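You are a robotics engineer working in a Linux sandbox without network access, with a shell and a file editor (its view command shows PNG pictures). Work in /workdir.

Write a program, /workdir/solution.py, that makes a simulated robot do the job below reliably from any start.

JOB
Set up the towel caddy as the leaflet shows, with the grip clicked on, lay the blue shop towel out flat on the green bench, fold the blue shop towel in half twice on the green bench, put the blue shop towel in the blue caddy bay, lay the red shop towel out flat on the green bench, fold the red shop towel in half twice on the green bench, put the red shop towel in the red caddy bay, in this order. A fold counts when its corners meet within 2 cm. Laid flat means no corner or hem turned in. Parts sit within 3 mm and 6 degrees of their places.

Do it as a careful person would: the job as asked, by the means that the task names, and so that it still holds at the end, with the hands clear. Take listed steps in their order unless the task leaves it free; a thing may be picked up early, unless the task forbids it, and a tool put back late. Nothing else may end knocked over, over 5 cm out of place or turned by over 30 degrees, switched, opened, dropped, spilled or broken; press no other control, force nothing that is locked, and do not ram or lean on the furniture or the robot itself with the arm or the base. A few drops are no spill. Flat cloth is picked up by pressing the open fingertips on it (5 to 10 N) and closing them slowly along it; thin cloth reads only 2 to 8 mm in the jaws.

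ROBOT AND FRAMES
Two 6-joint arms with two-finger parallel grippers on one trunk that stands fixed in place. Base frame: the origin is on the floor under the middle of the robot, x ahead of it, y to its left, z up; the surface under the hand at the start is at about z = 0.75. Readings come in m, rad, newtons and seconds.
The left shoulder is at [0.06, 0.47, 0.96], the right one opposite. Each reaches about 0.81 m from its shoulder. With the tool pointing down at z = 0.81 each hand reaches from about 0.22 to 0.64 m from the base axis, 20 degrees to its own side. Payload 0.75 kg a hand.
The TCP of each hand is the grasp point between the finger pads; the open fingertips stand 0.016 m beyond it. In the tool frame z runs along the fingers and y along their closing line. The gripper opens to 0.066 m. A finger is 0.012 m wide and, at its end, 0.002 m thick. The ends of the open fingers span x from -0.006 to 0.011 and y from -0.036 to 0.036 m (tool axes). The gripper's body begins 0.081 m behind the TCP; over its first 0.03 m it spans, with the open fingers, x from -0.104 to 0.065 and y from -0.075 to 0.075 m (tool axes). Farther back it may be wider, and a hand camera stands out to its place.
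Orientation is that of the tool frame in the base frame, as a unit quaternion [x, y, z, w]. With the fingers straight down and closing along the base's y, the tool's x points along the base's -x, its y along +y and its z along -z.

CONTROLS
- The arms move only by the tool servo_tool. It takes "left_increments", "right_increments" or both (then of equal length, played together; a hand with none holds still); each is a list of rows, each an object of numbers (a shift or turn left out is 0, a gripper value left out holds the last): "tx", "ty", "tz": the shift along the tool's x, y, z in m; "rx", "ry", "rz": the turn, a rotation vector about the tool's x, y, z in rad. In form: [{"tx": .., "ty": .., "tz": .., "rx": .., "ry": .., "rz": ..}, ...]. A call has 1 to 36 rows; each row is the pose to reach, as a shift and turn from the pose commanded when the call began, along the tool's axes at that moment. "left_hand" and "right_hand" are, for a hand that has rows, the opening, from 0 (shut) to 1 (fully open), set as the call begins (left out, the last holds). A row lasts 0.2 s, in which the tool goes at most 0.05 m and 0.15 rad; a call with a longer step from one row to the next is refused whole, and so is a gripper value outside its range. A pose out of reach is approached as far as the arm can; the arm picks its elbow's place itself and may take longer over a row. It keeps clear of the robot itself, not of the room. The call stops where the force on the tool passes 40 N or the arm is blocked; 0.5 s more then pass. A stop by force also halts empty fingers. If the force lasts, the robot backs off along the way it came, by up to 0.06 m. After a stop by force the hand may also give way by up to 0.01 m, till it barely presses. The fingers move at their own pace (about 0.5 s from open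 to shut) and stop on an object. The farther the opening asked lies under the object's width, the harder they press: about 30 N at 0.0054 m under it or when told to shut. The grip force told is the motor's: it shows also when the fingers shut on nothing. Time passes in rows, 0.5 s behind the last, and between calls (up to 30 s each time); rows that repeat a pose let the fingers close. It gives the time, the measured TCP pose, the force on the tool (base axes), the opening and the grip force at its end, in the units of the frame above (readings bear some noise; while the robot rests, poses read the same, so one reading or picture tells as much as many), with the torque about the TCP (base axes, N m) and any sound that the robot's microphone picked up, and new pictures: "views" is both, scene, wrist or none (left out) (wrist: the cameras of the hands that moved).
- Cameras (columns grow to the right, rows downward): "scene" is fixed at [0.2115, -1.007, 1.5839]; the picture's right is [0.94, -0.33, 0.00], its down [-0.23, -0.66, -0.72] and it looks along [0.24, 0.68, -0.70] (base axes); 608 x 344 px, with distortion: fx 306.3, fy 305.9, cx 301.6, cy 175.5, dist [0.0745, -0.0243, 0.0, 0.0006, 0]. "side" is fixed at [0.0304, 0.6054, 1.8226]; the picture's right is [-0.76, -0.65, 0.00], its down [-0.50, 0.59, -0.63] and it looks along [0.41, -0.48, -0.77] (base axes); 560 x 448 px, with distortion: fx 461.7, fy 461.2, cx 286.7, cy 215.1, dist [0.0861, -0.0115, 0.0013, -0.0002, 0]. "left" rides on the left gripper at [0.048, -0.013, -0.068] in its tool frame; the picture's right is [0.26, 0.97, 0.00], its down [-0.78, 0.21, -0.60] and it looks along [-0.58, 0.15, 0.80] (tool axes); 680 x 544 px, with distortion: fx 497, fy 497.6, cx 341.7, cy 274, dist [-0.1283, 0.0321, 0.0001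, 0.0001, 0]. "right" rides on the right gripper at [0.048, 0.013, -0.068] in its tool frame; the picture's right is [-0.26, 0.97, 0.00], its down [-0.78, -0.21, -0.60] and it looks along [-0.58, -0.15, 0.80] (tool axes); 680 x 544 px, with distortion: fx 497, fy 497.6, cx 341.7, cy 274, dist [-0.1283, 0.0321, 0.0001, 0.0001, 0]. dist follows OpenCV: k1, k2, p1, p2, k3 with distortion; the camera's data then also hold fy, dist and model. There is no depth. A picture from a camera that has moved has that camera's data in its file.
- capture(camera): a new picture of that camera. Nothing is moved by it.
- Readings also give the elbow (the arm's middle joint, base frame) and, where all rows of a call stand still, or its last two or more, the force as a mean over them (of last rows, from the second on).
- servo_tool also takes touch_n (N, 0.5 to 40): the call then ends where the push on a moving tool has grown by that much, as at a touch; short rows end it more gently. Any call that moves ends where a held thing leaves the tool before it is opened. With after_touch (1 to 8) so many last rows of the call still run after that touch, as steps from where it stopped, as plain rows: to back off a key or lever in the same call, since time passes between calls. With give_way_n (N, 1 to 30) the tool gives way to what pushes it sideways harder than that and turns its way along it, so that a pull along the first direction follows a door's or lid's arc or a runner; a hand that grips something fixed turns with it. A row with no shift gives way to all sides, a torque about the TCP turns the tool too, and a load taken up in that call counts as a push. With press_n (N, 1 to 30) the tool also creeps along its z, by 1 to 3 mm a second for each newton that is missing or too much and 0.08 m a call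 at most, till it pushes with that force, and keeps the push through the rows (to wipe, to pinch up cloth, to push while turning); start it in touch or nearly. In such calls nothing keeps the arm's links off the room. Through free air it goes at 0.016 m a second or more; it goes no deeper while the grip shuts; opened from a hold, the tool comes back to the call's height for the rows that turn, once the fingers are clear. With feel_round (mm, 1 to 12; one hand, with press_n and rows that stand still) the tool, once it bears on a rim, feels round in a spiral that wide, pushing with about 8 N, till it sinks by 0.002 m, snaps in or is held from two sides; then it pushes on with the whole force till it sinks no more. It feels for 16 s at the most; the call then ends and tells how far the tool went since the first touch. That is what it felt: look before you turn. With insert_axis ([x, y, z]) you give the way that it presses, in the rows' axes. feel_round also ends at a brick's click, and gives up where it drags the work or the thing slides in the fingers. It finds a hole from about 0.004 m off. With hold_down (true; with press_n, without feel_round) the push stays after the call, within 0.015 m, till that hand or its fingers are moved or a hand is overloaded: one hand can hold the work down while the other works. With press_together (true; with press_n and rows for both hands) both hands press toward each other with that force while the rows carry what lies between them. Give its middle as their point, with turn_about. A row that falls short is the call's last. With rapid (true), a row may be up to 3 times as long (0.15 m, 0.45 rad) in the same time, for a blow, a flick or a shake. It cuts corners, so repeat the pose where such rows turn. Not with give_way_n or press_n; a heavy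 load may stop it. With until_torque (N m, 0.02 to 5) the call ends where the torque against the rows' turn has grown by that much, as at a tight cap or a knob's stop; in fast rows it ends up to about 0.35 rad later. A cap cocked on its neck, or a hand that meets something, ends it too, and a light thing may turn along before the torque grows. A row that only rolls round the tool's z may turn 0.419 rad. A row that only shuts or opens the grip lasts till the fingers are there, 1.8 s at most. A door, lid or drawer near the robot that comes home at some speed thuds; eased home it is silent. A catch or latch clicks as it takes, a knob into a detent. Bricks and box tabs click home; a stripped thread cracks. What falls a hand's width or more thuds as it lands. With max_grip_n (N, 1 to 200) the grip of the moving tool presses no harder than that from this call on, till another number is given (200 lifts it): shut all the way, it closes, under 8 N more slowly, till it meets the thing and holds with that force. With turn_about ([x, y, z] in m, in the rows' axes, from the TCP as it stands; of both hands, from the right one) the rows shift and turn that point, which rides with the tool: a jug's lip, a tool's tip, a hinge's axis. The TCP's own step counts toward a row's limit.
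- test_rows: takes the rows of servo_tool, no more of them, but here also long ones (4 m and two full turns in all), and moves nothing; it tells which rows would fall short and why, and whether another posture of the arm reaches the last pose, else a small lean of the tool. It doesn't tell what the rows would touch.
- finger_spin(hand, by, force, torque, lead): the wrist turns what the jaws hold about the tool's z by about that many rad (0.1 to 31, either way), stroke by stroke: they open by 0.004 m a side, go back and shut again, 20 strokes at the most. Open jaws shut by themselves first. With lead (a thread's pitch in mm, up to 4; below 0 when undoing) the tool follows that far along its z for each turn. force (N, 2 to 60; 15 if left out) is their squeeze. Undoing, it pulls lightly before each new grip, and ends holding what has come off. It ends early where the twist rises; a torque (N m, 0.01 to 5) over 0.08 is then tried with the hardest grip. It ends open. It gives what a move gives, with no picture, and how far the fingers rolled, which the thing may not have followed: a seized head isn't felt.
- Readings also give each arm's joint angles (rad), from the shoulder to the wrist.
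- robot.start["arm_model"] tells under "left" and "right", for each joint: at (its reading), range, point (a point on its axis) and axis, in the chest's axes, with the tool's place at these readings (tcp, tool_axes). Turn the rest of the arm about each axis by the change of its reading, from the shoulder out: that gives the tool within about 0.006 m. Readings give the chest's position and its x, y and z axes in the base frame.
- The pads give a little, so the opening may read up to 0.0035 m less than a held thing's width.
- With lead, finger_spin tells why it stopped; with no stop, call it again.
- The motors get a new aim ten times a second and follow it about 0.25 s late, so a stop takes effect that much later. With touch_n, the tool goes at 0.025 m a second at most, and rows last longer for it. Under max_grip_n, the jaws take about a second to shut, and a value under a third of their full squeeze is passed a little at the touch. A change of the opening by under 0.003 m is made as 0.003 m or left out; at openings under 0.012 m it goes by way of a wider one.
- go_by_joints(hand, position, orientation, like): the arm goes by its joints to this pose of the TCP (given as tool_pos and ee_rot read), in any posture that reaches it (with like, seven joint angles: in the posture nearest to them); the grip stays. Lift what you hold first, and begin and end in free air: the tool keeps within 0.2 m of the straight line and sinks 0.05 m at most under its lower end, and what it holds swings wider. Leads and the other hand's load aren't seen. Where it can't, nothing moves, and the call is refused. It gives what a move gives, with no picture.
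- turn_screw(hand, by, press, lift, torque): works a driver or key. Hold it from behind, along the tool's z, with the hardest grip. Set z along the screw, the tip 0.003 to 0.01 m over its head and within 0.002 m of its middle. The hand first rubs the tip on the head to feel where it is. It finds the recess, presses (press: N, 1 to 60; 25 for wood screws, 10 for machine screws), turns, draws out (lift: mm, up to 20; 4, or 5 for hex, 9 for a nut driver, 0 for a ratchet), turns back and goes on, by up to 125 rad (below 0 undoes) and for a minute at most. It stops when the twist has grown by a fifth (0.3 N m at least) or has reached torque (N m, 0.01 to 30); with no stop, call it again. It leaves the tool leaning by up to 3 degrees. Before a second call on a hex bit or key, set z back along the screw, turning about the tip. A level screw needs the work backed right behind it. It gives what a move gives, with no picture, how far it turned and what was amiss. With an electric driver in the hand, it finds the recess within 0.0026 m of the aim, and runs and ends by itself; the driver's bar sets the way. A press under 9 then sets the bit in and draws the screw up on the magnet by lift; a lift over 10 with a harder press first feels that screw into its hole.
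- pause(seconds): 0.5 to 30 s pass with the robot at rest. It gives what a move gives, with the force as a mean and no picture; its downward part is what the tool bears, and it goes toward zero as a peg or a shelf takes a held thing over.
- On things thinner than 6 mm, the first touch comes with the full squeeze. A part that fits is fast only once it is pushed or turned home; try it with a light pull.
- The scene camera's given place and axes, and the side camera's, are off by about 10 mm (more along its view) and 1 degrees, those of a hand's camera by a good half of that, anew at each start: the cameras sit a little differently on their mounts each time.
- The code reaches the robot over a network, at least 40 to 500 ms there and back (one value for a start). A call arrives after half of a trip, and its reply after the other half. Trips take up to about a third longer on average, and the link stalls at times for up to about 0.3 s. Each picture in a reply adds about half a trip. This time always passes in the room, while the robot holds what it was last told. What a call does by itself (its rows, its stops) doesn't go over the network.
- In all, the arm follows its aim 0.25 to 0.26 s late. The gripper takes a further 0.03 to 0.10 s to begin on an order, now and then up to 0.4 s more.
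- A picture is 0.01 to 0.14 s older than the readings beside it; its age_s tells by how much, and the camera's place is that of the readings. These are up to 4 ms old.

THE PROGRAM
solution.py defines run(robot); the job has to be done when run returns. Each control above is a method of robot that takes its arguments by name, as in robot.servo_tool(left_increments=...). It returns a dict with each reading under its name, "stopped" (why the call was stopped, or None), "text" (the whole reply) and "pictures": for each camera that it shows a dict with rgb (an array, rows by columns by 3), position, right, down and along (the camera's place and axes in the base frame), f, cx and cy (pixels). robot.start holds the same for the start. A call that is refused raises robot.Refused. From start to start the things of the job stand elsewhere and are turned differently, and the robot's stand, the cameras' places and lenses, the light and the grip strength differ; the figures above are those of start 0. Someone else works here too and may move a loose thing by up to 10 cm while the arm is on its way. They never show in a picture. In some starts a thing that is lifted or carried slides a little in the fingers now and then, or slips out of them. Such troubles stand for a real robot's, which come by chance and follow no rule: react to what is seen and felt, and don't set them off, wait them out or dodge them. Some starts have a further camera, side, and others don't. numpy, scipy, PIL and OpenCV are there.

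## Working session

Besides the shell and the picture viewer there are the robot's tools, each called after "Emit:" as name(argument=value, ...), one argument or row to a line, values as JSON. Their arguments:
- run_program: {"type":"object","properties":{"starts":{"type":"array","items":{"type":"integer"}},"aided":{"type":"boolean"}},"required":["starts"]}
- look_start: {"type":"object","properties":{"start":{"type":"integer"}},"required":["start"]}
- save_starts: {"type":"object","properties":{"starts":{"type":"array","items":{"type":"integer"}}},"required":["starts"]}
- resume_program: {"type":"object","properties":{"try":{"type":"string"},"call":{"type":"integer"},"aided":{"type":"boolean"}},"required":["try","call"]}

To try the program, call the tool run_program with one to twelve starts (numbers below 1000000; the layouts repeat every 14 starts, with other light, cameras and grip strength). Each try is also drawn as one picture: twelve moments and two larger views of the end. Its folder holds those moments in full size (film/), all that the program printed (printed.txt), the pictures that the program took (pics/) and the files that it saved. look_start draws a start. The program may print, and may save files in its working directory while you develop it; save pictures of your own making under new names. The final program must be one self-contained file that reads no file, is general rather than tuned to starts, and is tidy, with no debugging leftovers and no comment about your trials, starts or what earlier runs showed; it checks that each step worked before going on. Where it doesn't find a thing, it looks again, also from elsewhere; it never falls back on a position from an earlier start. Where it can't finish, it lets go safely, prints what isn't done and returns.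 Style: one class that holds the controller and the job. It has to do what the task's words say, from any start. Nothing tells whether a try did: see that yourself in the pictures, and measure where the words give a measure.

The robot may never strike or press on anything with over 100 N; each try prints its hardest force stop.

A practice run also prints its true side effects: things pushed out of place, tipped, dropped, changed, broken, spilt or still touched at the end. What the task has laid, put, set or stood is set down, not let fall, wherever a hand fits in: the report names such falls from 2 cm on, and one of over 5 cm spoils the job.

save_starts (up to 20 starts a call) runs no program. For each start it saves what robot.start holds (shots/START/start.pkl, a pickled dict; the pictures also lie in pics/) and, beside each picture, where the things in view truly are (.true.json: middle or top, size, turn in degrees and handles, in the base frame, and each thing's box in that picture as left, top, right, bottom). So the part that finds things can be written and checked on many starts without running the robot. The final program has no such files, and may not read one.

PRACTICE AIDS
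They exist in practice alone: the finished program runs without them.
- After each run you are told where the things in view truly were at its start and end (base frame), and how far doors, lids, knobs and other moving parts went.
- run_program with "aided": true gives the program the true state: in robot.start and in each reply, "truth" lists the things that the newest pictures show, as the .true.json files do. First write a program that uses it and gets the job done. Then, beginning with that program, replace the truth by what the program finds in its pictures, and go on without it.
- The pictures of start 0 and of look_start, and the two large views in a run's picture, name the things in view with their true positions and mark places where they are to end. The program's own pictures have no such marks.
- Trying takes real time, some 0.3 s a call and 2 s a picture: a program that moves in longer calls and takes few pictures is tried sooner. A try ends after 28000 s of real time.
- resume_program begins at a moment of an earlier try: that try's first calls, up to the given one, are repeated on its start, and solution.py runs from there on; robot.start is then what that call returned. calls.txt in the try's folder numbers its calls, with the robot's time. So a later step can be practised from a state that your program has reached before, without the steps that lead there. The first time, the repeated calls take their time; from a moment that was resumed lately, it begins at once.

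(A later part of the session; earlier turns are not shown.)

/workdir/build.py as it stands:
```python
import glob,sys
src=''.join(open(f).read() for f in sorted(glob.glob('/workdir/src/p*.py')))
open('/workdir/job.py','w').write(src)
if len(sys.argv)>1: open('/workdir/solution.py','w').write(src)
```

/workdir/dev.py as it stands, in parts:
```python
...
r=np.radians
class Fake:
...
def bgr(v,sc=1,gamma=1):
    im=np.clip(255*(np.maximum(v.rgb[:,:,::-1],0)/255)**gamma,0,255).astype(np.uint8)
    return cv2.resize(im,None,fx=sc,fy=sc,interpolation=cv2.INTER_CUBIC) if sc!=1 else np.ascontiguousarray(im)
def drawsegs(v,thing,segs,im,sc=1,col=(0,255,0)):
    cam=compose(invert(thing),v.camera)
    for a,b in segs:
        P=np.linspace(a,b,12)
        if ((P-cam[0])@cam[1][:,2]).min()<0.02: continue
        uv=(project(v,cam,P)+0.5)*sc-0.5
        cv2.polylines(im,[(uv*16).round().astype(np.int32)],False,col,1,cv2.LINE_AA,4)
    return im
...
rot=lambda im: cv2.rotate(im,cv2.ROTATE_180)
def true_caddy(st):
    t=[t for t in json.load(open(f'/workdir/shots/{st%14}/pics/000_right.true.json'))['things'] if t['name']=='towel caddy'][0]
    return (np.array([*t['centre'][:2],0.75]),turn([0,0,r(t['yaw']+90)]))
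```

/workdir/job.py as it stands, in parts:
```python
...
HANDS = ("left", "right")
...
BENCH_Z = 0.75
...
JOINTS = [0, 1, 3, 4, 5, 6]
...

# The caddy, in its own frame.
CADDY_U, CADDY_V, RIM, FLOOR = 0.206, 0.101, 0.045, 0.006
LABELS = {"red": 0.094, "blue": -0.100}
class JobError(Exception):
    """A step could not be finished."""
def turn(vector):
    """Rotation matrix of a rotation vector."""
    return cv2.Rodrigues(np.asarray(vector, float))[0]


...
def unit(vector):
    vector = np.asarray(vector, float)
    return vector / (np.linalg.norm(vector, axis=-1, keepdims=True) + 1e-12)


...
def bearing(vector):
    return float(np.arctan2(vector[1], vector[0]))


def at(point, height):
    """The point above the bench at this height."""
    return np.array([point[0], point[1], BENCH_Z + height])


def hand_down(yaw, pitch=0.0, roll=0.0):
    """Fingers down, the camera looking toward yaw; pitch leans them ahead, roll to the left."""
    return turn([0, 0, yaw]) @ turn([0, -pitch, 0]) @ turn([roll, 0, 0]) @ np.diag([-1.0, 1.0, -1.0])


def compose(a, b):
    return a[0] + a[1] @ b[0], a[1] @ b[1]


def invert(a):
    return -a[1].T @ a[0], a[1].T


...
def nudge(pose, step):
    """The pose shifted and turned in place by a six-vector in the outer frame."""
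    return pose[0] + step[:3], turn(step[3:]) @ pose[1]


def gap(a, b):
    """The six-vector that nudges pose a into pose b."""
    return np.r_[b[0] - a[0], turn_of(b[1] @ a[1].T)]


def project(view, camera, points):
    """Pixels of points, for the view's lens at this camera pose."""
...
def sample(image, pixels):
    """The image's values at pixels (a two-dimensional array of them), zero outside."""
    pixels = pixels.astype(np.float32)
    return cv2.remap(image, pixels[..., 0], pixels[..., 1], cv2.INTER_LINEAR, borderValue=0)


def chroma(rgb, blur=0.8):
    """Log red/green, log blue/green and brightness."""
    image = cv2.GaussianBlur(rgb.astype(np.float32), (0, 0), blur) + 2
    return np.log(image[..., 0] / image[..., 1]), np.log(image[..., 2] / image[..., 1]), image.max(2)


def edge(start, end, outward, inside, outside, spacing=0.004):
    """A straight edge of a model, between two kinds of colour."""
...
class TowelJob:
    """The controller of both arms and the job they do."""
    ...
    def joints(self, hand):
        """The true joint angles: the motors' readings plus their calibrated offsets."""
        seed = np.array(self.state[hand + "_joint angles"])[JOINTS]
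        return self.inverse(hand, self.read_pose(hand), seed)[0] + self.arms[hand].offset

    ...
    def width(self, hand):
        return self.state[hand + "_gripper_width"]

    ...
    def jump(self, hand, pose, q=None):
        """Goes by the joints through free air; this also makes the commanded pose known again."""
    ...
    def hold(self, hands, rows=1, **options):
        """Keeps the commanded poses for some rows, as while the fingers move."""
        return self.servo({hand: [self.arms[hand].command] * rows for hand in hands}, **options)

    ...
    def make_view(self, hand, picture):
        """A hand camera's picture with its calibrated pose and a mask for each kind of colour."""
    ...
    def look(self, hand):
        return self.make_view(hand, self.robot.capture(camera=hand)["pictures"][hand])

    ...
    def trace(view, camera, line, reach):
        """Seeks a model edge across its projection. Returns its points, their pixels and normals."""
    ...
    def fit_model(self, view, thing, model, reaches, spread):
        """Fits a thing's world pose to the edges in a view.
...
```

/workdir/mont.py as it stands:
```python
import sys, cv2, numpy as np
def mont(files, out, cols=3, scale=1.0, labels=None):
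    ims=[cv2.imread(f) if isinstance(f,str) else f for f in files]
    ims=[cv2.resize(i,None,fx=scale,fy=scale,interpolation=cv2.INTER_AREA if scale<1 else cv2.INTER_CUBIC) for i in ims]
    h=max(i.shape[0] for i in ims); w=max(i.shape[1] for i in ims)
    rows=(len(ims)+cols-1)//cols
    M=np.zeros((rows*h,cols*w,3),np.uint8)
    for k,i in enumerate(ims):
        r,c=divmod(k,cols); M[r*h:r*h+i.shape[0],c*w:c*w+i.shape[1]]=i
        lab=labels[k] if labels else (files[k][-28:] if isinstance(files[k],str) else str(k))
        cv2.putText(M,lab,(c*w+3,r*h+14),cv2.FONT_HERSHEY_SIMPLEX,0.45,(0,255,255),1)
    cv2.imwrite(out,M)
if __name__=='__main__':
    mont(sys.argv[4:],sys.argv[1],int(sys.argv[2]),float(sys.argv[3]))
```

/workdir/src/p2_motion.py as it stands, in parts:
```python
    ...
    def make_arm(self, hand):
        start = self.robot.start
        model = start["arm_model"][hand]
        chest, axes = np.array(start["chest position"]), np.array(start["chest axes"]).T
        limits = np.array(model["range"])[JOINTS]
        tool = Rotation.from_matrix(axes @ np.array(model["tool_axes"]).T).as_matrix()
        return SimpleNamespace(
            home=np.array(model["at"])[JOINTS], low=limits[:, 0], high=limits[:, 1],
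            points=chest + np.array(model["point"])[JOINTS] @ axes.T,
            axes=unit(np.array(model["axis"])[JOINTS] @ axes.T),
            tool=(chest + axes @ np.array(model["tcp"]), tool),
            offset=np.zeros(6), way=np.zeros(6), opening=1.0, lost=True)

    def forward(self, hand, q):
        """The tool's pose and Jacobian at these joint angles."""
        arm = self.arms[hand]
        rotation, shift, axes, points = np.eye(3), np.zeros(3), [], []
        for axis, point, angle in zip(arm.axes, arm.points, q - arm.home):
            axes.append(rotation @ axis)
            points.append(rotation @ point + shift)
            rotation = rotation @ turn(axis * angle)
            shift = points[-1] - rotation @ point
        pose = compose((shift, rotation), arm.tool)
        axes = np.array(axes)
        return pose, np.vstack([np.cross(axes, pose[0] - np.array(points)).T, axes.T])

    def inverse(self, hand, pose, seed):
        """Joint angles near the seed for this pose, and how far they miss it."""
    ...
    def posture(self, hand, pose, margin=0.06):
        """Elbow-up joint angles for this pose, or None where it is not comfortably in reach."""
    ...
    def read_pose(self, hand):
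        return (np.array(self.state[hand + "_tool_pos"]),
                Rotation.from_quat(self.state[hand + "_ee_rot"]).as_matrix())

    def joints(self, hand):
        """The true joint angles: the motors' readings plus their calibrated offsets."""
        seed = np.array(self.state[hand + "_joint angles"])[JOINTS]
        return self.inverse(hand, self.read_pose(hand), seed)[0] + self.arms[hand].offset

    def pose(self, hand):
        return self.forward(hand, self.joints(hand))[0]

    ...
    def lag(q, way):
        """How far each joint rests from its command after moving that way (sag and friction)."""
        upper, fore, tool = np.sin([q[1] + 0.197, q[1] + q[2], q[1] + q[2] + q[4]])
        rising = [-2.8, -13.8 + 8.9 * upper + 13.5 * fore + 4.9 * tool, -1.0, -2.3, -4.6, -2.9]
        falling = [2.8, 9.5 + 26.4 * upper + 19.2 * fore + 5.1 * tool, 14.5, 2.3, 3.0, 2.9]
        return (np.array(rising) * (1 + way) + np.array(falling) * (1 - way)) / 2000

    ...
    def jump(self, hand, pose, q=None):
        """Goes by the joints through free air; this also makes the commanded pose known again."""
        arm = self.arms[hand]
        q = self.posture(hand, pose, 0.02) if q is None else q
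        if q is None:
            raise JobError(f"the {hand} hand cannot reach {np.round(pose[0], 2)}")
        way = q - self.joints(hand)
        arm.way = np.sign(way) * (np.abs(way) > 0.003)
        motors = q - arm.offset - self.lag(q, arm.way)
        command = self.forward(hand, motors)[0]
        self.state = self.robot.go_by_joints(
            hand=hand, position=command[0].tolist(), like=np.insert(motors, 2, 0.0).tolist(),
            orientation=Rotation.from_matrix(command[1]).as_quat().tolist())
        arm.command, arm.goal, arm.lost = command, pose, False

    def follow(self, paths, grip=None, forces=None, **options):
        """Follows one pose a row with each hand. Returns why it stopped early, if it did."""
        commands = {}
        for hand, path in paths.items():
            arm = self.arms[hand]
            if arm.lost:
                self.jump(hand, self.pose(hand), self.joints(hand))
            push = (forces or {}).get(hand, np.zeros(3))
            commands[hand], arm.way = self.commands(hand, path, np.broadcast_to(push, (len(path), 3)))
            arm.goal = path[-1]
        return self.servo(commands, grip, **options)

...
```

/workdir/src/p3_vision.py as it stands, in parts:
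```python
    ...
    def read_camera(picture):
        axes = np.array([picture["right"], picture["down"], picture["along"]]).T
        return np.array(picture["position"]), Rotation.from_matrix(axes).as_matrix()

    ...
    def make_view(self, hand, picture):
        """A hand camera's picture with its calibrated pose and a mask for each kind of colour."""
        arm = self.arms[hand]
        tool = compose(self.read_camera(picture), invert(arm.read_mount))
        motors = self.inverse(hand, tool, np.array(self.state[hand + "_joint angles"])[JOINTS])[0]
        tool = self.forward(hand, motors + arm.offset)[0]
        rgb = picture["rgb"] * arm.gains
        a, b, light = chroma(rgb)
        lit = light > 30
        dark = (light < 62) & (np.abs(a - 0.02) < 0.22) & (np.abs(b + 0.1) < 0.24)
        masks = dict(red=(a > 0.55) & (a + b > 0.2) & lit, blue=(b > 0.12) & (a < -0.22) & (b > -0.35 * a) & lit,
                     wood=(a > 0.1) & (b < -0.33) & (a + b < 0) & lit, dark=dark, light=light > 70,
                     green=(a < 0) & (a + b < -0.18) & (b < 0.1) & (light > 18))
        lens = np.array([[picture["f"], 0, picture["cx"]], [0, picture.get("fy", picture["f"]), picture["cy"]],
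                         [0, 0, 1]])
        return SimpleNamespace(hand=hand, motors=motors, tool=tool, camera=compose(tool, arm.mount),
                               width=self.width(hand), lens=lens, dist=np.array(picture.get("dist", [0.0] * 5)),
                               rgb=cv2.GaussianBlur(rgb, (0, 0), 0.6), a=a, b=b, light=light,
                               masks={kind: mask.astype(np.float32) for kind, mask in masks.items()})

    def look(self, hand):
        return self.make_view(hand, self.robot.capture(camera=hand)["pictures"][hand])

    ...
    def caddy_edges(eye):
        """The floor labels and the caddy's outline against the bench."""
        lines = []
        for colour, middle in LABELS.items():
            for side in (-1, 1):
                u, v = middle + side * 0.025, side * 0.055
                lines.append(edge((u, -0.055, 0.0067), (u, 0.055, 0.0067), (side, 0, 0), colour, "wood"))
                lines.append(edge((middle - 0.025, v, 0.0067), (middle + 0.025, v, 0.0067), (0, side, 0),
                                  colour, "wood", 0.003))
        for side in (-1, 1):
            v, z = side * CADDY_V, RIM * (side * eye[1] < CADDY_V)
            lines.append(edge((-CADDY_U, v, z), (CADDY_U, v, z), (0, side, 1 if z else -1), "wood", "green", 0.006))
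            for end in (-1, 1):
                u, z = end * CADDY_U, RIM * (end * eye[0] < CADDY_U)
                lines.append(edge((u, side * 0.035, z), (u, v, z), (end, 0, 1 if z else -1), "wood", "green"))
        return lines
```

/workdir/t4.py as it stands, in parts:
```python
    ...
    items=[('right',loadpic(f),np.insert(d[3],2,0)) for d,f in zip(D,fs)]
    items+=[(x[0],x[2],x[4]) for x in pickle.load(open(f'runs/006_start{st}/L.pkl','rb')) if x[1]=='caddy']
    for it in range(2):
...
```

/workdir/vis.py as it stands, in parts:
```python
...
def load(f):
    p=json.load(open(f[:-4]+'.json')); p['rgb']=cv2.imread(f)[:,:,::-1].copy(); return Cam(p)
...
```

```bash
cd /workdir && cat > t3.py <<'EOF'
from dev import *
G=np.array([-0.0025,0.008,0.016,0.0002,-0.16,0.21,0.4,0.0003,0.0,0.0,0.0,0.0]); NG=len(G)
def fingers(G,w):
    xa,xb,zt,e,da,dbx,dby,t,dz,day,ea,eb=G; L=[]
    for s in (-1,1):
        y=s*(w/2+e); A=np.array([xa,y,zt]); B=np.array([xb,y+s*eb,zt+dz]); B2=B+[0,s*t,0]; A2=A+[0,s*ea,0]
        L+=[edge(A,B,(0,0,1),'dark','light',0.0008),edge(A2,A2+0.035*np.array([da,s*day,-1]),(-1,0,0),'dark','light',0.002),edge(B2,B2+0.02*np.array([dbx,s*dby,-1]),(0.3,s*0.3,1),'dark','light',0.0015)]
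    return L
data=[]; PRI=pickle.load(open('pri.pkl','rb'))
for st in (0,3,7):
    s=TowelJob(Fake(st)); L=pickle.load(open(f'runs/006_start{st}/L.pkl','rb'))
    for h in HANDS:
        V=[]
        for x in L:
            if x[0]==h and x[1]=='finger' and x[3]>0.03:
                s.state=dict(s.state); s.state[h+'_joint angles']=x[4]; s.state[h+'_gripper_width']=x[3]; V.append(s.make_view(h,x[2]))
        data.append([st,h,V,s.arms[h].read_mount,np.zeros(6)])
for reach in (40,12,5,4,3):
    obs=[]
    for d in data:
        st,h,V,M,x=d
        if reach>=40:
            v=V[0]; f=s.fit_model(v,v.tool,lambda e:fingers(G,v.width),(80,50,30,20,10),[.01,.01,.01,.02,.02,.02]); d[4]=x=gap(M,f.camera); continue
        o=[]
        for v in V:
            for k,line in enumerate(fingers(G,v.width)):
                P,uv,n=s.trace(v,nudge(M,x),line,reach); idx=[np.argmin(np.linalg.norm(line.points-p,axis=1)) for p in P]
                o.append((v,k,np.array(idx,int),uv,n))
        obs.append(o)
    if reach>=40: continue
    def res(z,det=False):
        R=[]; g=z[:NG]
        for i,(d,o) in enumerate(zip(data,obs)):
            x=z[NG+6*i:NG+6+6*i]; cam=nudge(d[3],x); F={id(v):fingers(g,v.width) for v in d[2]}
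            for v,k,idx,uv,n in o:
                P=F[id(v)][k].points; R.append(((project(v,cam,P[np.minimum(idx,len(P)-1)])-uv)*n).sum(1))
                if det and i<2: print(d[:2],v.width,k,R[-1][::3])
            m,W=PRI[d[0],d[1]]; R.append(W@(x-m)*2.0)
        return np.concatenate(R)
    z=least_squares(res,np.r_[G,np.concatenate([d[4] for d in data])],loss='soft_l1',f_scale=max(0.4,reach/8),x_scale=np.r_[[1e-3]*4,[.05]*3,1e-3,1e-3,.05,1e-3,1e-3,np.tile([1e-3]*3+[5e-3]*3,6)],max_nfev=30)
    G=z.x[:NG]
    for i,d in enumerate(data): d[4]=z.x[NG+6*i:NG+6+6*i]
    print(reach,G*1000,np.median(np.abs(z.fun)),len(z.fun))
res(z.x,True)
ims=[]
for st,h,V,M,x in data:
    print(st,h,x*1000,(x-PRI[st,h][0])*1000)
    v=V[0]; v.camera=nudge(M,x); ims.append(rot(drawsegs(v,(np.zeros(3),np.eye(3)),[(l.points[0],l.points[-1]) for l in fingers(G,v.width)],bgr(v,1,0.6))))
mont(ims[:2],'v/a.png',2,1)
EOF
time python3 t3.py
```

```text
12 [  -0.9    8.8   15.    -0.3 -349.   200.7  433.9    1.8    0.3   92.4   -0.     0.2] 0.1298612233639611 1617
5 [  -1.1    8.8   15.3   -0.2 -359.9  198.9  436.8    1.8    0.3   99.4    0.     0.1] 0.11951952388551548 1614
4 [  -1.1    8.8   15.3   -0.2 -360.   198.9  436.6    1.8    0.3   99.5    0.     0.1] 0.11853087972388382 1614
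3 [  -1.1    8.8   15.3   -0.2 -359.9  199.   436.3    1.8    0.3   99.4    0.     0.1] 0.11581484972822167 1614
[0, 'left'] 0.066 0 [-0.2 -0.1 -0.2 -0.1]
[0, 'left'] 0.066 1 [ 0.1 -0.1 -0.2 -0.2 -0.2 -0.3]
[0, 'left'] 0.066 2 [-0.2 -0.1  0.1 -0.   0.1]
[0, 'left'] 0.066 3 [-0.   0.   0.1  0.1]
[0, 'left'] 0.066 4 [ 0.1  0.1  0.  -0.  -0.1 -0.3]
[0, 'left'] 0.066 5 [-0.  -0.2 -0.  -0.1 -0. ]
[0, 'left'] 0.05 0 [-0.1 -0.1 -0.  -0.1]
[0, 'left'] 0.05 1 [-0.  -0.1 -0.1  0.1  0.   0. ]
[0, 'left'] 0.05 2 [-0.1  0.  -0.1 -0.1 -0.1]
[0, 'left'] 0.05 3 [-0.   0.1  0.2 -0. ]
[0, 'left'] 0.05 4 [ 0.1  0.1  0.1  0.1 -0.  -0.1]
[0, 'left'] 0.05 5 [ 0.1 -0.1  0.  -0.1  0. ]
[0, 'left'] 0.033 0 [0.1 0.2 0.1 0.1]
[0, 'left'] 0.033 1 [0.  0.2 0.1 0.2 0.2 0.4]
[0, 'left'] 0.033 2 [-0.1 -0.   0.1  0.   0. ]
[0, 'left'] 0.033 3 [ 0.1  0.   0.  -0. ]
[0, 'left'] 0.033 4 [ 0.1  0.1 -0.   0.   0.2  0.1]
[0, 'left'] 0.033 5 [0.2 0.1 0.2 0.2 0.2]
[0, 'right'] 0.066 0 [-0.2 -0.1 -0.1 -0.1]
[0, 'right'] 0.066 1 [ 0.1 -0.  -0.  -0.2 -0.1 -0.4]
[0, 'right'] 0.066 2 [ 0.  -0.2 -0.1  0. ]
[0, 'right'] 0.066 3 [0.1 0.  0.1 0.1]
[0, 'right'] 0.066 4 [ 0.1  0.  -0.1 -0.3 -0.4 -0.5]
[0, 'right'] 0.066 5 [-0.2 -0.3 -0.3 -0.1  0.1]
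[0, 'right'] 0.05 0 [0.1 0.1 0.  0.1]
[0, 'right'] 0.05 1 [ 0.2  0.1  0.1 -0.1 -0.   0.1]
[0, 'right'] 0.05 2 [ 0.1  0.  -0.  -0.1  0.1]
[0, 'right'] 0.05 3 [0.1 0.1 0.1 0.1]
[0, 'right'] 0.05 4 [ 0.1  0.1  0.1 -0.1 -0.  -0.2]
[0, 'right'] 0.05 5 [-0.3 -0.1 -0.2 -0.  -0. ]
[0, 'right'] 0.033 0 [0.2 0.2 0.2 0. ]
[0, 'right'] 0.033 1 [0.1 0.1 0.1 0.2 0.2 0.2]
[0, 'right'] 0.033 2 [0.  0.  0.1 0.1 0.2]
[0, 'right'] 0.033 3 [0.1 0.2 0.2 0.2]
[0, 'right'] 0.033 4 [0.2 0.1 0.1 0.  0.2 0.1]
[0, 'right'] 0.033 5 [-0.2 -0.1  0.1  0.1  0.1]
0 left [-0.3 -2.5  5.5  7.6 -9.6 -9.6] [ 1.1 -0.8 -0.1  0.1 -0.3 -8.4]
0 right [-11.4   0.7  14.6  -3.4   2.9  -1.5] [-0.1 -0.5  0.3  0.  -0.   4.6]
3 left [ 0.1 -0.8  3.5  9.4  7.4 -4.3] [-0.7  0.9  0.9 -0.1  0.3 -6.2]
3 right [-9.5 -0.2  5.7  2.  -3.1  5.8] [ 0.8  0.1 -0.3  0.  -0.   1.9]
7 left [-0.8  1.1 -1.6  0.3 -0.8 -3. ] [ 0.1 -1.   2.  -0.1 -0.  -5.9]
7 right [  3.2  -2.9 -15.7  13.3   3.6  -3.9] [-0.1  0.3 -0.1  0.   0.   1.3]
real	0m13.662s
user	0m15.906s
sys	0m0.551s
```

```bash
cd /workdir && python3 - <<'EOF'
import re
p='src/p2_motion.py'; s=open(p).read()
s=s.replace("offset=np.zeros(6), way=np.zeros(6), opening=1.0, lost=True)","offset=np.zeros(6), shift=np.zeros(3), way=np.zeros(6), opening=1.0, lost=True)")
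s=s.replace("rotation, shift, axes, points = np.eye(3), np.zeros(3), [], []","rotation, shift, axes, points = np.eye(3), arm.shift, [], []")
s=s.replace("""        return (np.array(self.state[hand + "_tool_pos"]),
""","""        return (self.state[hand + "_tool_pos"] + self.arms[hand].shift,
""")
s=s.replace("position=command[0].tolist()","position=(command[0] - arm.shift).tolist()")
open(p,'w').write(s)
p='src/p3_vision.py'; s=open(p).read()
s=s.replace("""        tool = compose(self.read_camera(picture), invert(arm.read_mount))
        motors = self.inverse(hand, tool, np.array(self.state[hand + "_joint angles"])[JOINTS])[0]
        tool = self.forward(hand, motors + arm.offset)[0]
""","""        motors, tool = self.joints(hand) - arm.offset, self.pose(hand)
""")
s=s.replace("""        return lines
""","""        return lines

    @staticmethod
    def finger_edges(width):
        \"\"\"The outline of the fingers' ends, in the tool frame.\"\"\"
        lines = []
        for side in (-1, 1):
            front, back = (np.array([x, side * (width / 2 - 0.0002), 0.0154]) for x in (-0.0011, 0.0088))
            heel = back + [0, side * 0.0018, 0]
            lines += [edge(front, back + [0, side * 0.0002, 0.0003], (0, 0, 1), "dark", "light", 0.0008),
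                      edge(front, front + [-0.0126, side * 0.0035, -0.035], (-1, 0, 0), "dark", "light", 0.002),
                      edge(heel, heel + [0.004, side * 0.0087, -0.02], (0.3, side * 0.3, 1), "dark", "light", 0.0015)]
        return lines
""")
open(p,'w').write(s)
EOF
cat runs/006_start0/pics/0*_left.json | head -c 1500; echo; python3 build.py
cat > t7.py <<'EOF'
from dev import *
s=TowelJob(Fake(0)); cad=(np.array([.412,-.39,.75]),np.eye(3)); rng=np.random.default_rng(1)
pic=s.robot.start['pictures']['right']; v=s.make_view('right',pic)
def synth(h,pose):
    cam=compose(invert(cad),compose(pose,s.arms[h].mount)); J=[]
    for l in s.caddy_edges(cam[0]):
        uv=project(v,cam,l.points); t=unit(project(v,cam,l.points+1e-3*l.tangent)-uv); n=t[:,::-1]*[-1,1]
        ok=(uv>20).all(1)&(uv<[660,330]).all(1)&((l.points-cam[0])@cam[1][:,2]>.05)
        J.append(np.array([((project(v,nudge(cam,1e-5*a),l.points)-uv)*n).sum(1)[ok] for a in np.eye(6)]).T/1e-5)
    J=np.vstack(J); return J.T@J*0.6,len(J)
def jac(h,q,cam):
    arm=s.arms[h]
    def f(x):
        T=s.forward(h,q+x[:6])[0]; T=(T[0]+x[12:15],T[1])
        if cam: T=compose(invert(nudge(cad,[x[15],x[16],0,0,0,x[17]])),compose(T,nudge(arm.mount,x[6:12])))
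        elif h=='right' or 1: T=compose(invert(nudge(cad,[x[15],x[16],0,0,0,x[17]])),T)
        return T
    T0=f(np.zeros(18)); return np.array([gap(T0,f(1e-5*a)) for a in np.eye(18)]).T/1e-5
spread=np.r_[[.015,.015,.015,.06,.04,.04],[.0012,.0012,.0015,.006,.006,.004],[.005,.005,.002],[.05,.05,.2]]
for h in HANDS:
    C=[]
    while len(C)<400:
        p=rng.uniform([.25,-.14,.9],[.5,.1,1.15]) if h=='left' else rng.uniform([.22,-.5,.93],[.52,-.1,1.15])
        p=np.round(p,2); e=5*np.round(rng.uniform([-190,-35,-55] if h=='left' else [-110,-40,-45],[20,45,55] if h=='left' else [130,45,45])/5)
        R=hand_down(*r(e)); cam=compose((p,R),s.arms[h].mount)
        if np.degrees(np.arccos(cam[1][:,2]@unit([.41,-.39,.77]-cam[0])))>22: continue
        q=s.posture(h,(p,R),0.2)
        if q is None or abs(q[5])>2.3 or abs(q[3])>1.2 or q[4]<0.5: continue
        I,n=synth(h,(p,R))
        if n<150: continue
        W=np.linalg.inv(0.15*np.linalg.inv(I+np.eye(6))+np.diag(np.repeat((.0003,.001),3)**2)); J=jac(h,q,1); C.append((p,e,q,J.T@W@J,n))
    Wk=[]
    while len(Wk)<60:
        p=rng.uniform([.2,-.15,.77],[.55,.35,.85]) if h=='left' else rng.uniform([.2,-.45,.77],[.62,.1,.85])
        R=hand_down(*r(rng.uniform([-100,-10,-15],[100,30,15]))); q=s.posture(h,(p,R))
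        if q is not None: J=jac(h,q,0); Wk.append(J*np.array([1,1,2,.05,.05,.05])[:,None])
    A=sum(J.T@J for J in Wk)/len(Wk); P=np.diag(1/spread**2)
    N=7 if h=='left' else 8
    sel=list(rng.choice(len(C),N)); cost=lambda sel: np.sqrt(np.trace(A@np.linalg.inv(P+sum(C[i][3] for i in sel))))
    for it in range(3):
        for k in range(N): sel[k]=min((i for i in range(len(C)) if i not in sel or i==sel[k]),key=lambda i:cost(sel[:k]+[i]+sel[k+1:]))
    print(h,cost(sel)*1000)
    sel.sort(key=lambda i:C[i][2][5])
    for i in sel: print(tuple(np.round(C[i][0]-cad[0],2).tolist())+tuple(C[i][1].astype(int).tolist()),C[i][2],C[i][4])
EOF
time python3 t7.py
```

```text
{"position": [0.3064, 0.0163, 1.0328], "right": [-0.2542, 0.967, 0.0142], "down": [0.7813, 0.1967, 0.5924], "along": [0.57, 0.1616, -0.8055], "f": 497.0, "cx": 341.7, "cy": 274.0, "fy": 497.6, "dist": [-0.1283, 0.0321, 0.0001, 0.0001, 0], "model": "radial", "age_s": 0.024}{"position": [0.4034, 0.0546, 0.9391], "right": [0.0913, 0.9958, -0.0025], "down": [0.8002, -0.0718, 0.5954], "along": [0.5927, -0.0564, -0.8035], "f": 497.0, "cx": 341.7, "cy": 274.0, "fy": 497.6, "dist": [-0.1283, 0.0321, 0.0001, 0.0001, 0], "model": "radial", "age_s": 0.048}{"position": [0.4036, 0.0548, 0.9387], "right": [0.0879, 0.9961, -0.0026], "down": [0.8005, -0.0691, 0.5953], "along": [0.5928, -0.0543, -0.8035], "f": 497.0, "cx": 341.7, "cy": 274.0, "fy": 497.6, "dist": [-0.1283, 0.0321, 0.0001, 0.0001, 0], "model": "radial", "age_s": 0.026}{"position": [0.4037, 0.0549, 0.9383], "right": [0.0876, 0.9961, -0.0023], "down": [0.8007, -0.0691, 0.595], "along": [0.5926, -0.0539, -0.8037], "f": 497.0, "cx": 341.7, "cy": 274.0, "fy": 497.6, "dist": [-0.1283, 0.0321, 0.0001, 0.0001, 0], "model": "radial", "age_s": 0.025}{"position": [0.4036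, 0.0551, 0.9376], "right": [0.0876, 0.9962, -0.0009], "down": [0.8015, -0.0699, 0.594], "along": [0.5916, -0.0527, -0.8046], "f": 497.0, "cx": 341.7, "cy": 274.0, "fy": 497.6, "dist": [-0.1283, 0.0321, 0.0001, 0.0001, 0], "model": "radial", "age_s": 0.03}{"position": [0.4037, 0.055, 0.9376], "right": [0.0874, 0.9962, -0.0011], "down": [0.8014, -0.0697, 0.5941], "along": 
left 0.9460021123098362
(0.03, 0.48, 0.22, -120, 40, 35) [ 0.6  0.3  1.8  1.   0.6 -2. ] 371
(-0.01, 0.39, 0.19, -60, 40, -50) [ 0.6  0.8  1.1  1.1  1.3 -1.1] 317
(-0.15, 0.33, 0.29, -120, -25, 40) [ 1.5  0.6  0.9 -0.8  1.5 -0.8] 178
(-0.1, 0.46, 0.38, -125, 10, 50) [ 1.1 -0.1  1.7 -0.4  0.7 -0.8] 369
(-0.14, 0.32, 0.26, -120, -30, 45) [ 1.5  0.7  1.  -0.9  1.4 -0.7] 156
(-0.13, 0.38, 0.24, 0, -10, -50) [0.9 0.2 1.7 1.  0.7 0.4] 278
(-0.13, 0.27, 0.27, 0, -35, -50) [1.  0.6 1.  1.  1.1 0.9] 227
right 0.5942056470557509
(0.04, -0.1, 0.2, 85, 15, 10) [-0.2  0.3  1.6  0.2  1.5 -1.7] 198
(0.01, -0.08, 0.22, 70, -5, 35) [-0.1  0.4  1.4  0.1  1.9 -1.2] 185
(-0.09, 0.12, 0.25, 70, -40, -35) [ 1.1  0.2  1.8 -0.7  1.7 -0.3] 272
(-0.18, 0.04, 0.19, 5, 35, 10) [ 0.9 -0.8  2.8 -0.5  0.7  1. ] 246
(-0.01, 0.14, 0.19, -55, 0, -35) [ 0.6  0.6  1.1 -0.   2.   1.5] 188
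(0.06, -0.03, 0.34, -110, -40, -25) [-0.2  0.3  1.2  0.8  1.9  1.7] 223
(-0.09, 0.23, 0.2, -30, 30, -35) [ 1.1  0.6  1.2 -0.4  2.   1.7] 269
(-0.14, -0.01, 0.24, -105, -35, 40) [ 0.3 -1.   2.8  0.1  0.5  2.3] 244
real	0m12.283s
user	0m12.054s
sys	0m0.142s
```

```bash
cd /workdir && python3 - <<'EOF'
p='src/p3_vision.py'; s=open(p).read()
s=s.replace("""        motors, tool = self.joints(hand) - arm.offset, self.pose(hand)
""","""        position, rotation = compose(self.read_camera(picture), invert(arm.read_mount))
        motors = self.inverse(hand, (position + arm.shift, rotation), self.joints(hand) - arm.offset)[0]
        tool = self.forward(hand, motors + arm.offset)[0]
""")
open(p,'w').write(s)
p='src/p1_init.py'; s=open(p).read()
s=s.replace('''def chroma(''','''def grid(low, high, step, height=0.0):
    """Points over the bench: rows run along x, columns along y."""
    x, y = np.meshgrid(np.arange(low[0], high[0], step), np.arange(low[1], high[1], step), indexing="ij")
    return np.dstack([x, y, np.full_like(x, BENCH_Z + height)])


def pixels_of(view, points):
    """The pixels of a grid of world points; those behind the camera lie far outside."""
    pixels = project(view, view.camera, points).reshape(*points.shape[:-1], 2)
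    local = (points - view.camera[0]) @ view.camera[1]
    pixels[np.linalg.norm(local[..., :2], axis=-1) > 1.3 * local[..., 2]] = -100
    return pixels


def chroma(''')
open(p,'w').write(s)
p='src/p0_head.py'; s=open(p).read()
s=s.replace('''# The caddy, in its own frame.''','''# Where the hands wait, and their views of the caddy for calibration: the TCP's offset from the
# caddy's middle (m), then yaw, pitch and roll (degrees).
PARKED = {"left": (0.27, 0.40, 1.05), "right": (0.27, -0.45, 1.08)}
CADDY_VIEWS = {
    "right": [(0.04, -0.08, 0.21, 85, 12, 10), (0.01, -0.08, 0.22, 70, -5, 35), (-0.09, 0.12, 0.25, 70, -40, -35),
              (-0.18, 0.04, 0.19, 5, 35, 10), (-0.09, 0.23, 0.20, -30, 30, -35), (-0.01, 0.14, 0.19, -55, 0, -35),
              (0.06, -0.03, 0.34, -110, -40, -25), (-0.14, -0.01, 0.24, -105, -35, 40)],
    "left": [(0.03, 0.48, 0.22, -120, 40, 35), (-0.10, 0.46, 0.38, -125, 10, 50), (-0.15, 0.33, 0.29, -120, -25, 40),
             (-0.01, 0.39, 0.19, -60, 40, -50), (-0.13, 0.27, 0.27, 0, -35, -50), (-0.13, 0.38, 0.24, 0, -10, -50)]}

# The caddy, in its own frame.''')
open(p,'w').write(s)
EOF
cat > src/p4_calib.py <<'EOF'
    # ----------------------------------------------------------------- calibration

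    def park(self, hand):
        self.jump(hand, (np.array(PARKED[hand]), hand_down(0.0)))

    def sight_caddy(self, view):
        """Seeks the caddy anywhere in a view, then fits its edges. None if it is not there."""
        step, points = 0.006, grid((-0.1, -1.0), (1.1, 0.8), 0.006, 0.02)
        pixels = pixels_of(view, points)
        maps = {kind: sample(view.masks[kind], pixels) for kind in ("wood", "green", "red", "blue")}
        maps["tray"] = maps["wood"] - maps["green"]
        x, y = np.mgrid[-44:45, -44:45] * step
        best = (0.0,)
        for yaw in np.radians(np.arange(-180, 180, 4)):
            u, v = x * np.cos(yaw) + y * np.sin(yaw), y * np.cos(yaw) - x * np.sin(yaw)
            beyond = np.maximum(np.abs(u) - CADDY_U, np.abs(v) - CADDY_V)
            kernels = {"tray": 2.0 * (beyond < 0) - (beyond < 0.03)}
            kernels.update({colour: 2.0 * (np.abs(u - middle) < 0.025) * (np.abs(v) < 0.055)
                            for colour, middle in LABELS.items()})
            score = sum(cv2.filter2D(maps[kind], -1, kernel) for kind, kernel in kernels.items())
            best = max(best, (float(score.max()), int(score.argmax()), yaw))
        if best[0] < 700:
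            return None
        guess = (at(points.reshape(-1, 3)[best[1]], 0), turn([0, 0, best[2]]))
        fit = self.fit_model(view, guess, self.caddy_edges, (30, 16, 8, 4, 3), [0.03] * 3 + [0.1] * 3)
        return fit if fit and fit.support > max(70, 0.7 * fit.traced) else None

    def sight_fingers(self, view):
        """The camera's pose in the tool frame, from the fingers' outline. None if that is unclear."""
        fit = self.fit_model(view, view.tool, lambda eye: self.finger_edges(view.width), (80, 50, 30, 16, 8, 4, 3),
                             [0.01] * 3 + [0.02] * 3)
        return fit if fit and fit.support > max(50, 0.85 * fit.traced) else None

    def solve_calibration(self, sights, finger_sights):
        """Joint offsets, camera mounts, shoulder shifts and the caddy's place that explain the fits.

        Returns each sight's misfit in standard deviations.
        """
        def whitener(fit, floor):
            covariance = 0.15 * np.linalg.inv(fit.information + np.eye(6)) + np.diag(np.repeat(floor, 3) ** 2)
            return np.linalg.cholesky(np.linalg.inv(covariance)).T

        def misfits(x):
            for arm, own in zip(self.arms.values(), (x[:15], x[15:30])):
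                arm.offset, arm.mount, arm.shift = own[:6], nudge(arm.read_mount, own[6:12]), own[12:]
                arm.lost = True
            self.caddy = (at(guess[0] + [x[30], x[31], 0], 0), turn([0, 0, bearing(guess[1][:, 0]) + x[32]]))
            rows = []
            for fit, weight in zip(sights + finger_sights, weights):
                arm = self.arms[fit.view.hand]
                camera = arm.mount
                if len(rows) < len(sights):
                    tool = self.forward(fit.view.hand, fit.view.motors + arm.offset)[0]
                    camera = compose(invert(self.caddy), compose(tool, camera))
                rows.append(weight @ gap(fit.camera, camera))
            return np.r_[np.concatenate(rows), x / spread]

        guess = sights[0].pose
        weights = [whitener(fit, (0.0003, 0.001)) for fit in sights]
        weights += [whitener(fit, (0.0002, 0.002)) for fit in finger_sights]
        spread = np.r_[np.tile([0.015] * 3 + [0.06, 0.04, 0.04] + [0.01] * 3 + [0.015] * 3 + [0.005, 0.005, 0.002], 2),
                       0.05, 0.05, 0.2]
        x = least_squares(misfits, np.zeros(33), x_scale=spread, max_nfev=6).x
        x = least_squares(misfits, x, x_scale=spread, loss="soft_l1", f_scale=3, max_nfev=8).x
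        return np.sqrt((misfits(x)[:6 * len(sights)].reshape(-1, 6) ** 2).mean(1))

    def find_caddy(self):
        """Looks over the bench from high up till the caddy shows."""
        for x, y, yaw in ((0.30, -0.38, 0), (0.32, -0.25, -30), (0.36, -0.42, 40), (0.30, -0.15, 30)):
            self.jump("right", (np.array([x, y, 1.08]), hand_down(np.radians(yaw), np.radians(-25))))
            sight = self.sight_caddy(self.look("right"))
            if sight:
                return sight
        raise JobError("the caddy is not to be seen")

    def calibrate(self):
        """Learns where hands and cameras truly are, from many views of the caddy."""
        for _ in range(3):
            sights, finger_sights = [self.find_caddy()], []
            for hand, views in CADDY_VIEWS.items():
                for row in views:
                    pose = (at(sights[0].pose[0], 0) + row[:3], hand_down(*np.radians(row[3:])))
                    if self.posture(hand, pose, 0.02) is not None:
                        self.jump(hand, pose)
                        view = self.look(hand)
                        sights += filter(None, [self.sight_caddy(view)])
                        finger_sights += filter(None, [self.sight_fingers(view)])
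                self.park(hand)
            misfit = self.solve_calibration(sights, finger_sights)
            hands = [[fit.view.hand for fit in fits] for fits in (sights, finger_sights)]
            self.log("calibration", hands, misfit)
            if misfit.max() < 4 and all(hands[0].count(hand) > 3 and hand in hands[1] for hand in HANDS):
                return
        raise JobError("the hands could not be calibrated")

EOF
python3 build.py
cat > devrun.py <<'EOF'
import sys,pickle,time,os; sys.path.insert(0,'/workdir')
from job import *
import job
np.set_printoptions(linewidth=200,suppress=True,precision=4)
r=np.radians
class Counting:
    """robot proxy that counts calls"""
    def __init__(s,robot,n=0): s._r=robot; s.n=n; s.start=robot.start; s.Refused=robot.Refused; s.truth=None; s.t=0
    def __getattr__(s,k):
        f=getattr(s._r,k)
        def g(*a,**kw):
            s.n+=1; o=f(*a,**kw)
            if o.get('truth'): s.truth=o['truth']
            s.t=o.get('time_s',s.t)
            return o
        return g
class Dev(TowelJob):
    def log(s,*a):
        with open('log.txt','a') as f: print(f'[{s.robot.n} {s.robot.t:.0f}s]',*a,file=f)
    def save(s,name):
        d={k:v for k,v in s.__dict__.items() if k not in ('robot','state')}
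        pickle.dump((d,s.robot.n),open(name+'.pkl','wb')); s.log('saved',name,'call',s.robot.n)
    @classmethod
    def load(c,robot,f):
        d,n=pickle.load(open(f,'rb')); s=c.__new__(c); s.__dict__.update(d); s.robot=Counting(robot,n); s.state=robot.start; return s
    def true(s,name):
        T=s.robot.truth; T=T['things'] if isinstance(T,dict) else T
        for t in T:
            if t['name']==name: return t
EOF
cat > solution.py <<'EOF'
import sys; sys.path.insert(0,'/workdir')
from devrun import *
def run(robot):
    s=Dev(Counting(robot))
    s.calibrate()
    for h,a in s.arms.items(): s.log(h,a.offset,gap(a.read_mount,a.mount),a.shift)
    s.log(s.caddy[0],np.degrees(bearing(s.caddy[1][:,0]))-90)
    s.hold(HANDS[:0] or [],0) if 0 else None
    s.park('left'); s.save('cal')
EOF
cat > t8.py <<'EOF'
from dev import *
for st in range(0,14,3):
    s=TowelJob(Fake(st))
    for h in HANDS:
        v=s.make_view(h,s.robot.start['pictures'][h]); t=time.time(); f=s.sight_caddy(v); t1=time.time()-t; g=s.sight_fingers(v)
        print(st,h,f and (f.support,f.traced,gap(true_caddy(st),f.pose)*1000),round(t1,2),g and (g.support,g.traced,gap(s.arms[h].mount,g.camera)*1000))
EOF
python3 t8.py
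```

```text
0 left None 0.73 (82, 82, array([ -0.2,  -2.6,   5.6,   7.4, -12.3, -10.1]))
0 right (97, 109, array([  34.6,  -23.8,    2.6,  -45.7,  553.9, 3050.6])) 0.77 (83, 83, array([-11.3,   0.9,  14.8,  -1.4,  -1.1,  -0.1]))
3 left None 0.74 (86, 86, array([-0.2, -1.1,  3.6,  6.9,  8.4, -6.4]))
3 right (125, 126, array([  175.3,     2. ,    -3.4,   -48.3,   -26. , -3105. ])) 0.77 (87, 88, array([-9.5, -0.2,  5.8,  1.3, -5.2,  5.5]))
6 left None 0.74 (88, 88, array([-1.7,  2.9,  9.7, -0.9, -5.4,  2.4]))
6 right (130, 131, array([ 175.4,   -9.4,   -0.9,   48.9,   31.4, 3116.2])) 0.78 (88, 88, array([ -3.2,  -0.1,   4.7,   8.6,   0.8, -11.2]))
9 left None 0.76 (88, 88, array([ -9.7,   0. ,   9.4,  -5.6,   5. , -10.9]))
9 right (196, 196, array([-3.2, -4.6, -2.1,  1.9, 37.8,  7.2])) 0.81 (86, 87, array([ 8.1, -1.3, -0.8,  7.3,  9.2,  3.2]))
12 left None 0.76 (88, 88, array([-0.2, -2.5, -7.3,  1.3,  5.1, -4.5]))
12 right None 0.81 (85, 86, array([ 2.2,  5.2,  0.2, -0.9,  7.3,  8. ]))
```

```bash
cd /workdir && python3 - <<'EOF'
p='src/p4_calib.py'; s=open(p).read()
s=s.replace('''    def sight_caddy(self, view):
        """Seeks the caddy anywhere in a view, then fits its edges. None if it is not there."""''','''    def sight_caddy(self, view, known=None):
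        """Seeks the caddy anywhere in a view, turned about as in a known pose, then fits its edges."""''')
s=s.replace("""        for yaw in np.radians(np.arange(-180, 180, 4)):
""","""        for yaw in bearing(known[1][:, 0]) + np.arange(-0.49, 0.5, 0.07) if known else np.arange(-3.1, 3.2, 0.07):
""")
s=s.replace("""            if sight:
                return sight""","""            if sight and sight.support > 180:
                return sight""")
s=s.replace("[self.sight_caddy(view)]","[self.sight_caddy(view, sights[0].pose)]")
open(p,'w').write(s)
EOF
python3 build.py; sed -i '/HANDS\[:0\]/d' solution.py
```

```text
(no output)
```

Emit:
run_program(
  starts=[0,5,9],
  aided=true,
)

```text
start 0: the program crashed; ended at 15 s after 11 calls; force stops 0; side effects: none; picture: runs/007_start0/film.png
truly, at the start (base frame, m): towel caddy middle [0.417, -0.388, 0.772], turned -86.0 degrees; caddy divider middle [0.607, -0.374, 0.792], turned -86.0 degrees; blue name clip middle [0.28, -0.398, 0.776], turned -86.0 degrees; red name clip middle [0.375, -0.391, 0.776], turned -86.0 degrees; divider grip middle [0.467, -0.384, 0.769], turned -86.0 degrees; blue shop towel middle [0.297, 0.231, 0.768], its own corners [[0.32, 0.31, 0.751], [0.263, 0.245, 0.751], [0.245, 0.111, 0.751], [0.38, 0.222, 0.751]], 24% lying open; green bench top [0.52, -0.05, 0.75], turned -90.0 degrees; blue caddy bay top [0.318, -0.395, 0.756], turned -86.0 degrees; red shop towel middle [0.499, 0.257, 0.767], its own corners [[0.396, 0.22, 0.752], [0.456, 0.223, 0.751], [0.594, 0.3, 0.751], [0.478, 0.359, 0.751]], 28% lying open; red caddy bay top [0.511, -0.381, 0.756], turned -86.0 degrees
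truly, at the end (base frame, m): towel caddy middle [0.417, -0.388, 0.772], turned -86.0 degrees; caddy divider middle [0.607, -0.374, 0.792], turned -86.0 degrees; blue name clip middle [0.28, -0.398, 0.776], turned -86.0 degrees; red name clip middle [0.375, -0.391, 0.776], turned -86.0 degrees; divider grip middle [0.467, -0.384, 0.769], turned -86.0 degrees; blue shop towel middle [0.297, 0.231, 0.768], its own corners [[0.32, 0.31, 0.751], [0.263, 0.245, 0.751], [0.245, 0.111, 0.751], [0.38, 0.222, 0.751]], 24% lying open; green bench top [0.52, -0.05, 0.75], turned -90.0 degrees; blue caddy bay top [0.318, -0.395, 0.756], turned -86.0 degrees; red shop towel middle [0.499, 0.257, 0.767], its own corners [[0.396, 0.22, 0.752], [0.456, 0.223, 0.751], [0.594, 0.3, 0.751], [0.478, 0.359, 0.751]], 28% lying open; red caddy bay top [0.511, -0.381, 0.756], turned -86.0 degrees; mug middle [0.39, -0.77, 0.972], turned -120.0 degrees
Traceback (most recent call last):
  File "solution.py", line 5, in run
    s.calibrate()
    ~~~~~~~~~~~^^
  File "/workdir/job.py", line 561, in calibrate
    self.jump(hand, pose)
    ~~~~~~~~~^^^^^^^^^^^^
  File "/workdir/job.py", line 310, in jump
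    self.state = self.robot.go_by_joints(
                 ~~~~~~~~~~~~~~~~~~~~~~~^
  File "/workdir/devrun.py", line 12, in g
    s.n+=1; o=f(*a,**kw)
              ~^^^^^^^^^
Refused: it found no way there; nothing moved

start 5: the program crashed; ended at 13 s after 11 calls; force stops 0; side effects: none; picture: runs/007_start5/film.png
truly, at the start (base frame, m): towel caddy middle [0.402, -0.376, 0.772], turned -94.0 degrees; caddy divider middle [0.591, -0.388, 0.792], turned -94.0 degrees; blue name clip middle [0.264, -0.368, 0.776], turned -94.0 degrees; red name clip middle [0.36, -0.374, 0.776], turned -94.0 degrees; divider grip middle [0.452, -0.38, 0.769], turned -94.0 degrees; blue shop towel middle [0.297, 0.231, 0.768], its own corners [[0.32, 0.31, 0.751], [0.263, 0.245, 0.751], [0.245, 0.111, 0.751], [0.38, 0.222, 0.751]], 24% lying open; green bench top [0.52, -0.05, 0.75], turned -90.0 degrees; blue caddy bay top [0.302, -0.37, 0.756], turned -94.0 degrees; red shop towel middle [0.499, 0.257, 0.767], its own corners [[0.396, 0.22, 0.752], [0.456, 0.223, 0.751], [0.594, 0.3, 0.751], [0.478, 0.359, 0.751]], 28% lying open; red caddy bay top [0.495, -0.382, 0.756], turned -94.0 degrees; towel caddy leaflet middle [0.759, -0.38, 0.883], turned -90.0 degrees; mug middle [0.39, -0.77, 0.972], turned -120.0 degrees; mug middle [0.57, -0.75, 0.972], turned -160.0 degrees
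truly, at the end (base frame, m): towel caddy middle [0.402, -0.376, 0.772], turned -94.0 degrees; caddy divider middle [0.591, -0.388, 0.792], turned -94.0 degrees; blue name clip middle [0.264, -0.368, 0.776], turned -94.0 degrees; red name clip middle [0.36, -0.374, 0.776], turned -94.0 degrees; divider grip middle [0.452, -0.38, 0.769], turned -94.0 degrees; blue shop towel middle [0.297, 0.231, 0.768], its own corners [[0.32, 0.31, 0.751], [0.263, 0.245, 0.751], [0.245, 0.111, 0.751], [0.38, 0.222, 0.751]], 24% lying open; green bench top [0.52, -0.05, 0.75], turned -90.0 degrees; blue caddy bay top [0.302, -0.37, 0.756], turned -94.0 degrees; red shop towel middle [0.499, 0.257, 0.767], its own corners [[0.396, 0.22, 0.752], [0.456, 0.223, 0.751], [0.594, 0.3, 0.751], [0.478, 0.359, 0.751]], 28% lying open; red caddy bay top [0.495, -0.382, 0.756], turned -94.0 degrees; mug middle [0.39, -0.77, 0.972], turned -120.0 degrees
Traceback (most recent call last):
  File "solution.py", line 5, in run
    s.calibrate()
    ~~~~~~~~~~~^^
  File "/workdir/job.py", line 561, in calibrate
    self.jump(hand, pose)
    ~~~~~~~~~^^^^^^^^^^^^
  File "/workdir/job.py", line 310, in jump
    self.state = self.robot.go_by_joints(
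                 ~~~~~~~~~~~~~~~~~~~~~~~^
  File "/workdir/devrun.py", line 12, in g
    s.n+=1; o=f(*a,**kw)
              ~^^^^^^^^^
Refused: it found no way there; nothing moved

start 9: the program crashed; ended at 15 s after 11 calls; force stops 0; side effects: none; picture: runs/007_start9/film.png
truly, at the start (base frame, m): towel caddy middle [0.417, -0.402, 0.772], turned -100.0 degrees; caddy divider middle [0.604, -0.435, 0.792], turned -100.0 degrees; blue name clip middle [0.281, -0.378, 0.776], turned -100.0 degrees; red name clip middle [0.375, -0.395, 0.776], turned -100.0 degrees; divider grip middle [0.466, -0.411, 0.769], turned -100.0 degrees; blue shop towel middle [0.297, 0.231, 0.768], its own corners [[0.32, 0.31, 0.751], [0.263, 0.245, 0.751], [0.245, 0.111, 0.751], [0.38, 0.222, 0.751]], 24% lying open; green bench top [0.52, -0.05, 0.75], turned -90.0 degrees; blue caddy bay top [0.318, -0.385, 0.756], turned -100.0 degrees; red shop towel middle [0.499, 0.257, 0.767], its own corners [[0.396, 0.22, 0.752], [0.456, 0.223, 0.751], [0.594, 0.3, 0.751], [0.478, 0.359, 0.751]], 28% lying open; red caddy bay top [0.509, -0.418, 0.756], turned -100.0 degrees
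truly, at the end (base frame, m): towel caddy middle [0.417, -0.402, 0.772], turned -100.0 degrees; caddy divider middle [0.604, -0.435, 0.792], turned -100.0 degrees; blue name clip middle [0.281, -0.378, 0.776], turned -100.0 degrees; red name clip middle [0.375, -0.395, 0.776], turned -100.0 degrees; divider grip middle [0.466, -0.411, 0.769], turned -100.0 degrees; blue shop towel middle [0.297, 0.231, 0.768], its own corners [[0.32, 0.31, 0.751], [0.263, 0.245, 0.751], [0.245, 0.111, 0.751], [0.38, 0.222, 0.751]], 24% lying open; green bench top [0.52, -0.05, 0.75], turned -90.0 degrees; blue caddy bay top [0.318, -0.385, 0.756], turned -100.0 degrees; red shop towel middle [0.499, 0.257, 0.767], its own corners [[0.396, 0.22, 0.752], [0.456, 0.223, 0.751], [0.594, 0.3, 0.751], [0.478, 0.359, 0.751]], 28% lying open; red caddy bay top [0.509, -0.418, 0.756], turned -100.0 degrees; mug middle [0.39, -0.77, 0.972], turned -120.0 degrees
Traceback (most recent call last):
  File "solution.py", line 5, in run
    s.calibrate()
    ~~~~~~~~~~~^^
  File "/workdir/job.py", line 561, in calibrate
    self.jump(hand, pose)
    ~~~~~~~~~^^^^^^^^^^^^
  File "/workdir/job.py", line 310, in jump
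    self.state = self.robot.go_by_joints(
                 ~~~~~~~~~~~~~~~~~~~~~~~^
  File "/workdir/devrun.py", line 12, in g
    s.n+=1; o=f(*a,**kw)
              ~^^^^^^^^^
Refused: it found no way there; nothing moved
```

```bash
cd /workdir && python3 - <<'EOF'
p='src/p4_calib.py'; s=open(p).read()
s=s.replace('''        for _ in range(3):
            sights, finger''','''        self.park("left")
        for _ in range(3):
            sights, finger''')
s=s.replace("""                    if self.posture(hand, pose, 0.02) is not None:
                        self.jump(hand, pose)
                        view""","""                    if self.try_jump(hand, pose):
                        view""")
open(p,'w').write(s)
p='src/p2_motion.py'; s=open(p).read()
s=s.replace('''    def follow(self''','''    def try_jump(self, hand, pose):
        """Jumps to the pose if there is a way, and tells whether there was."""
        try:
            self.jump(hand, pose)
        except (JobError, self.robot.Refused):
            return False
        return True

    def follow(self''')
s=s.replace("""        arm.way = np.sign(way) * (np.abs(way) > 0.003)
        motors = q - arm.offset - self.lag(q, arm.way)
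""","""        way = np.sign(way) * (np.abs(way) > 0.003)
        motors = q - arm.offset - self.lag(q, way)
""")
s=s.replace("arm.command, arm.goal, arm.lost = command, pose, False","arm.command, arm.goal, arm.way, arm.lost = command, pose, way, False")
open(p,'w').write(s)
EOF
python3 build.py
```

```text
(no output)
```

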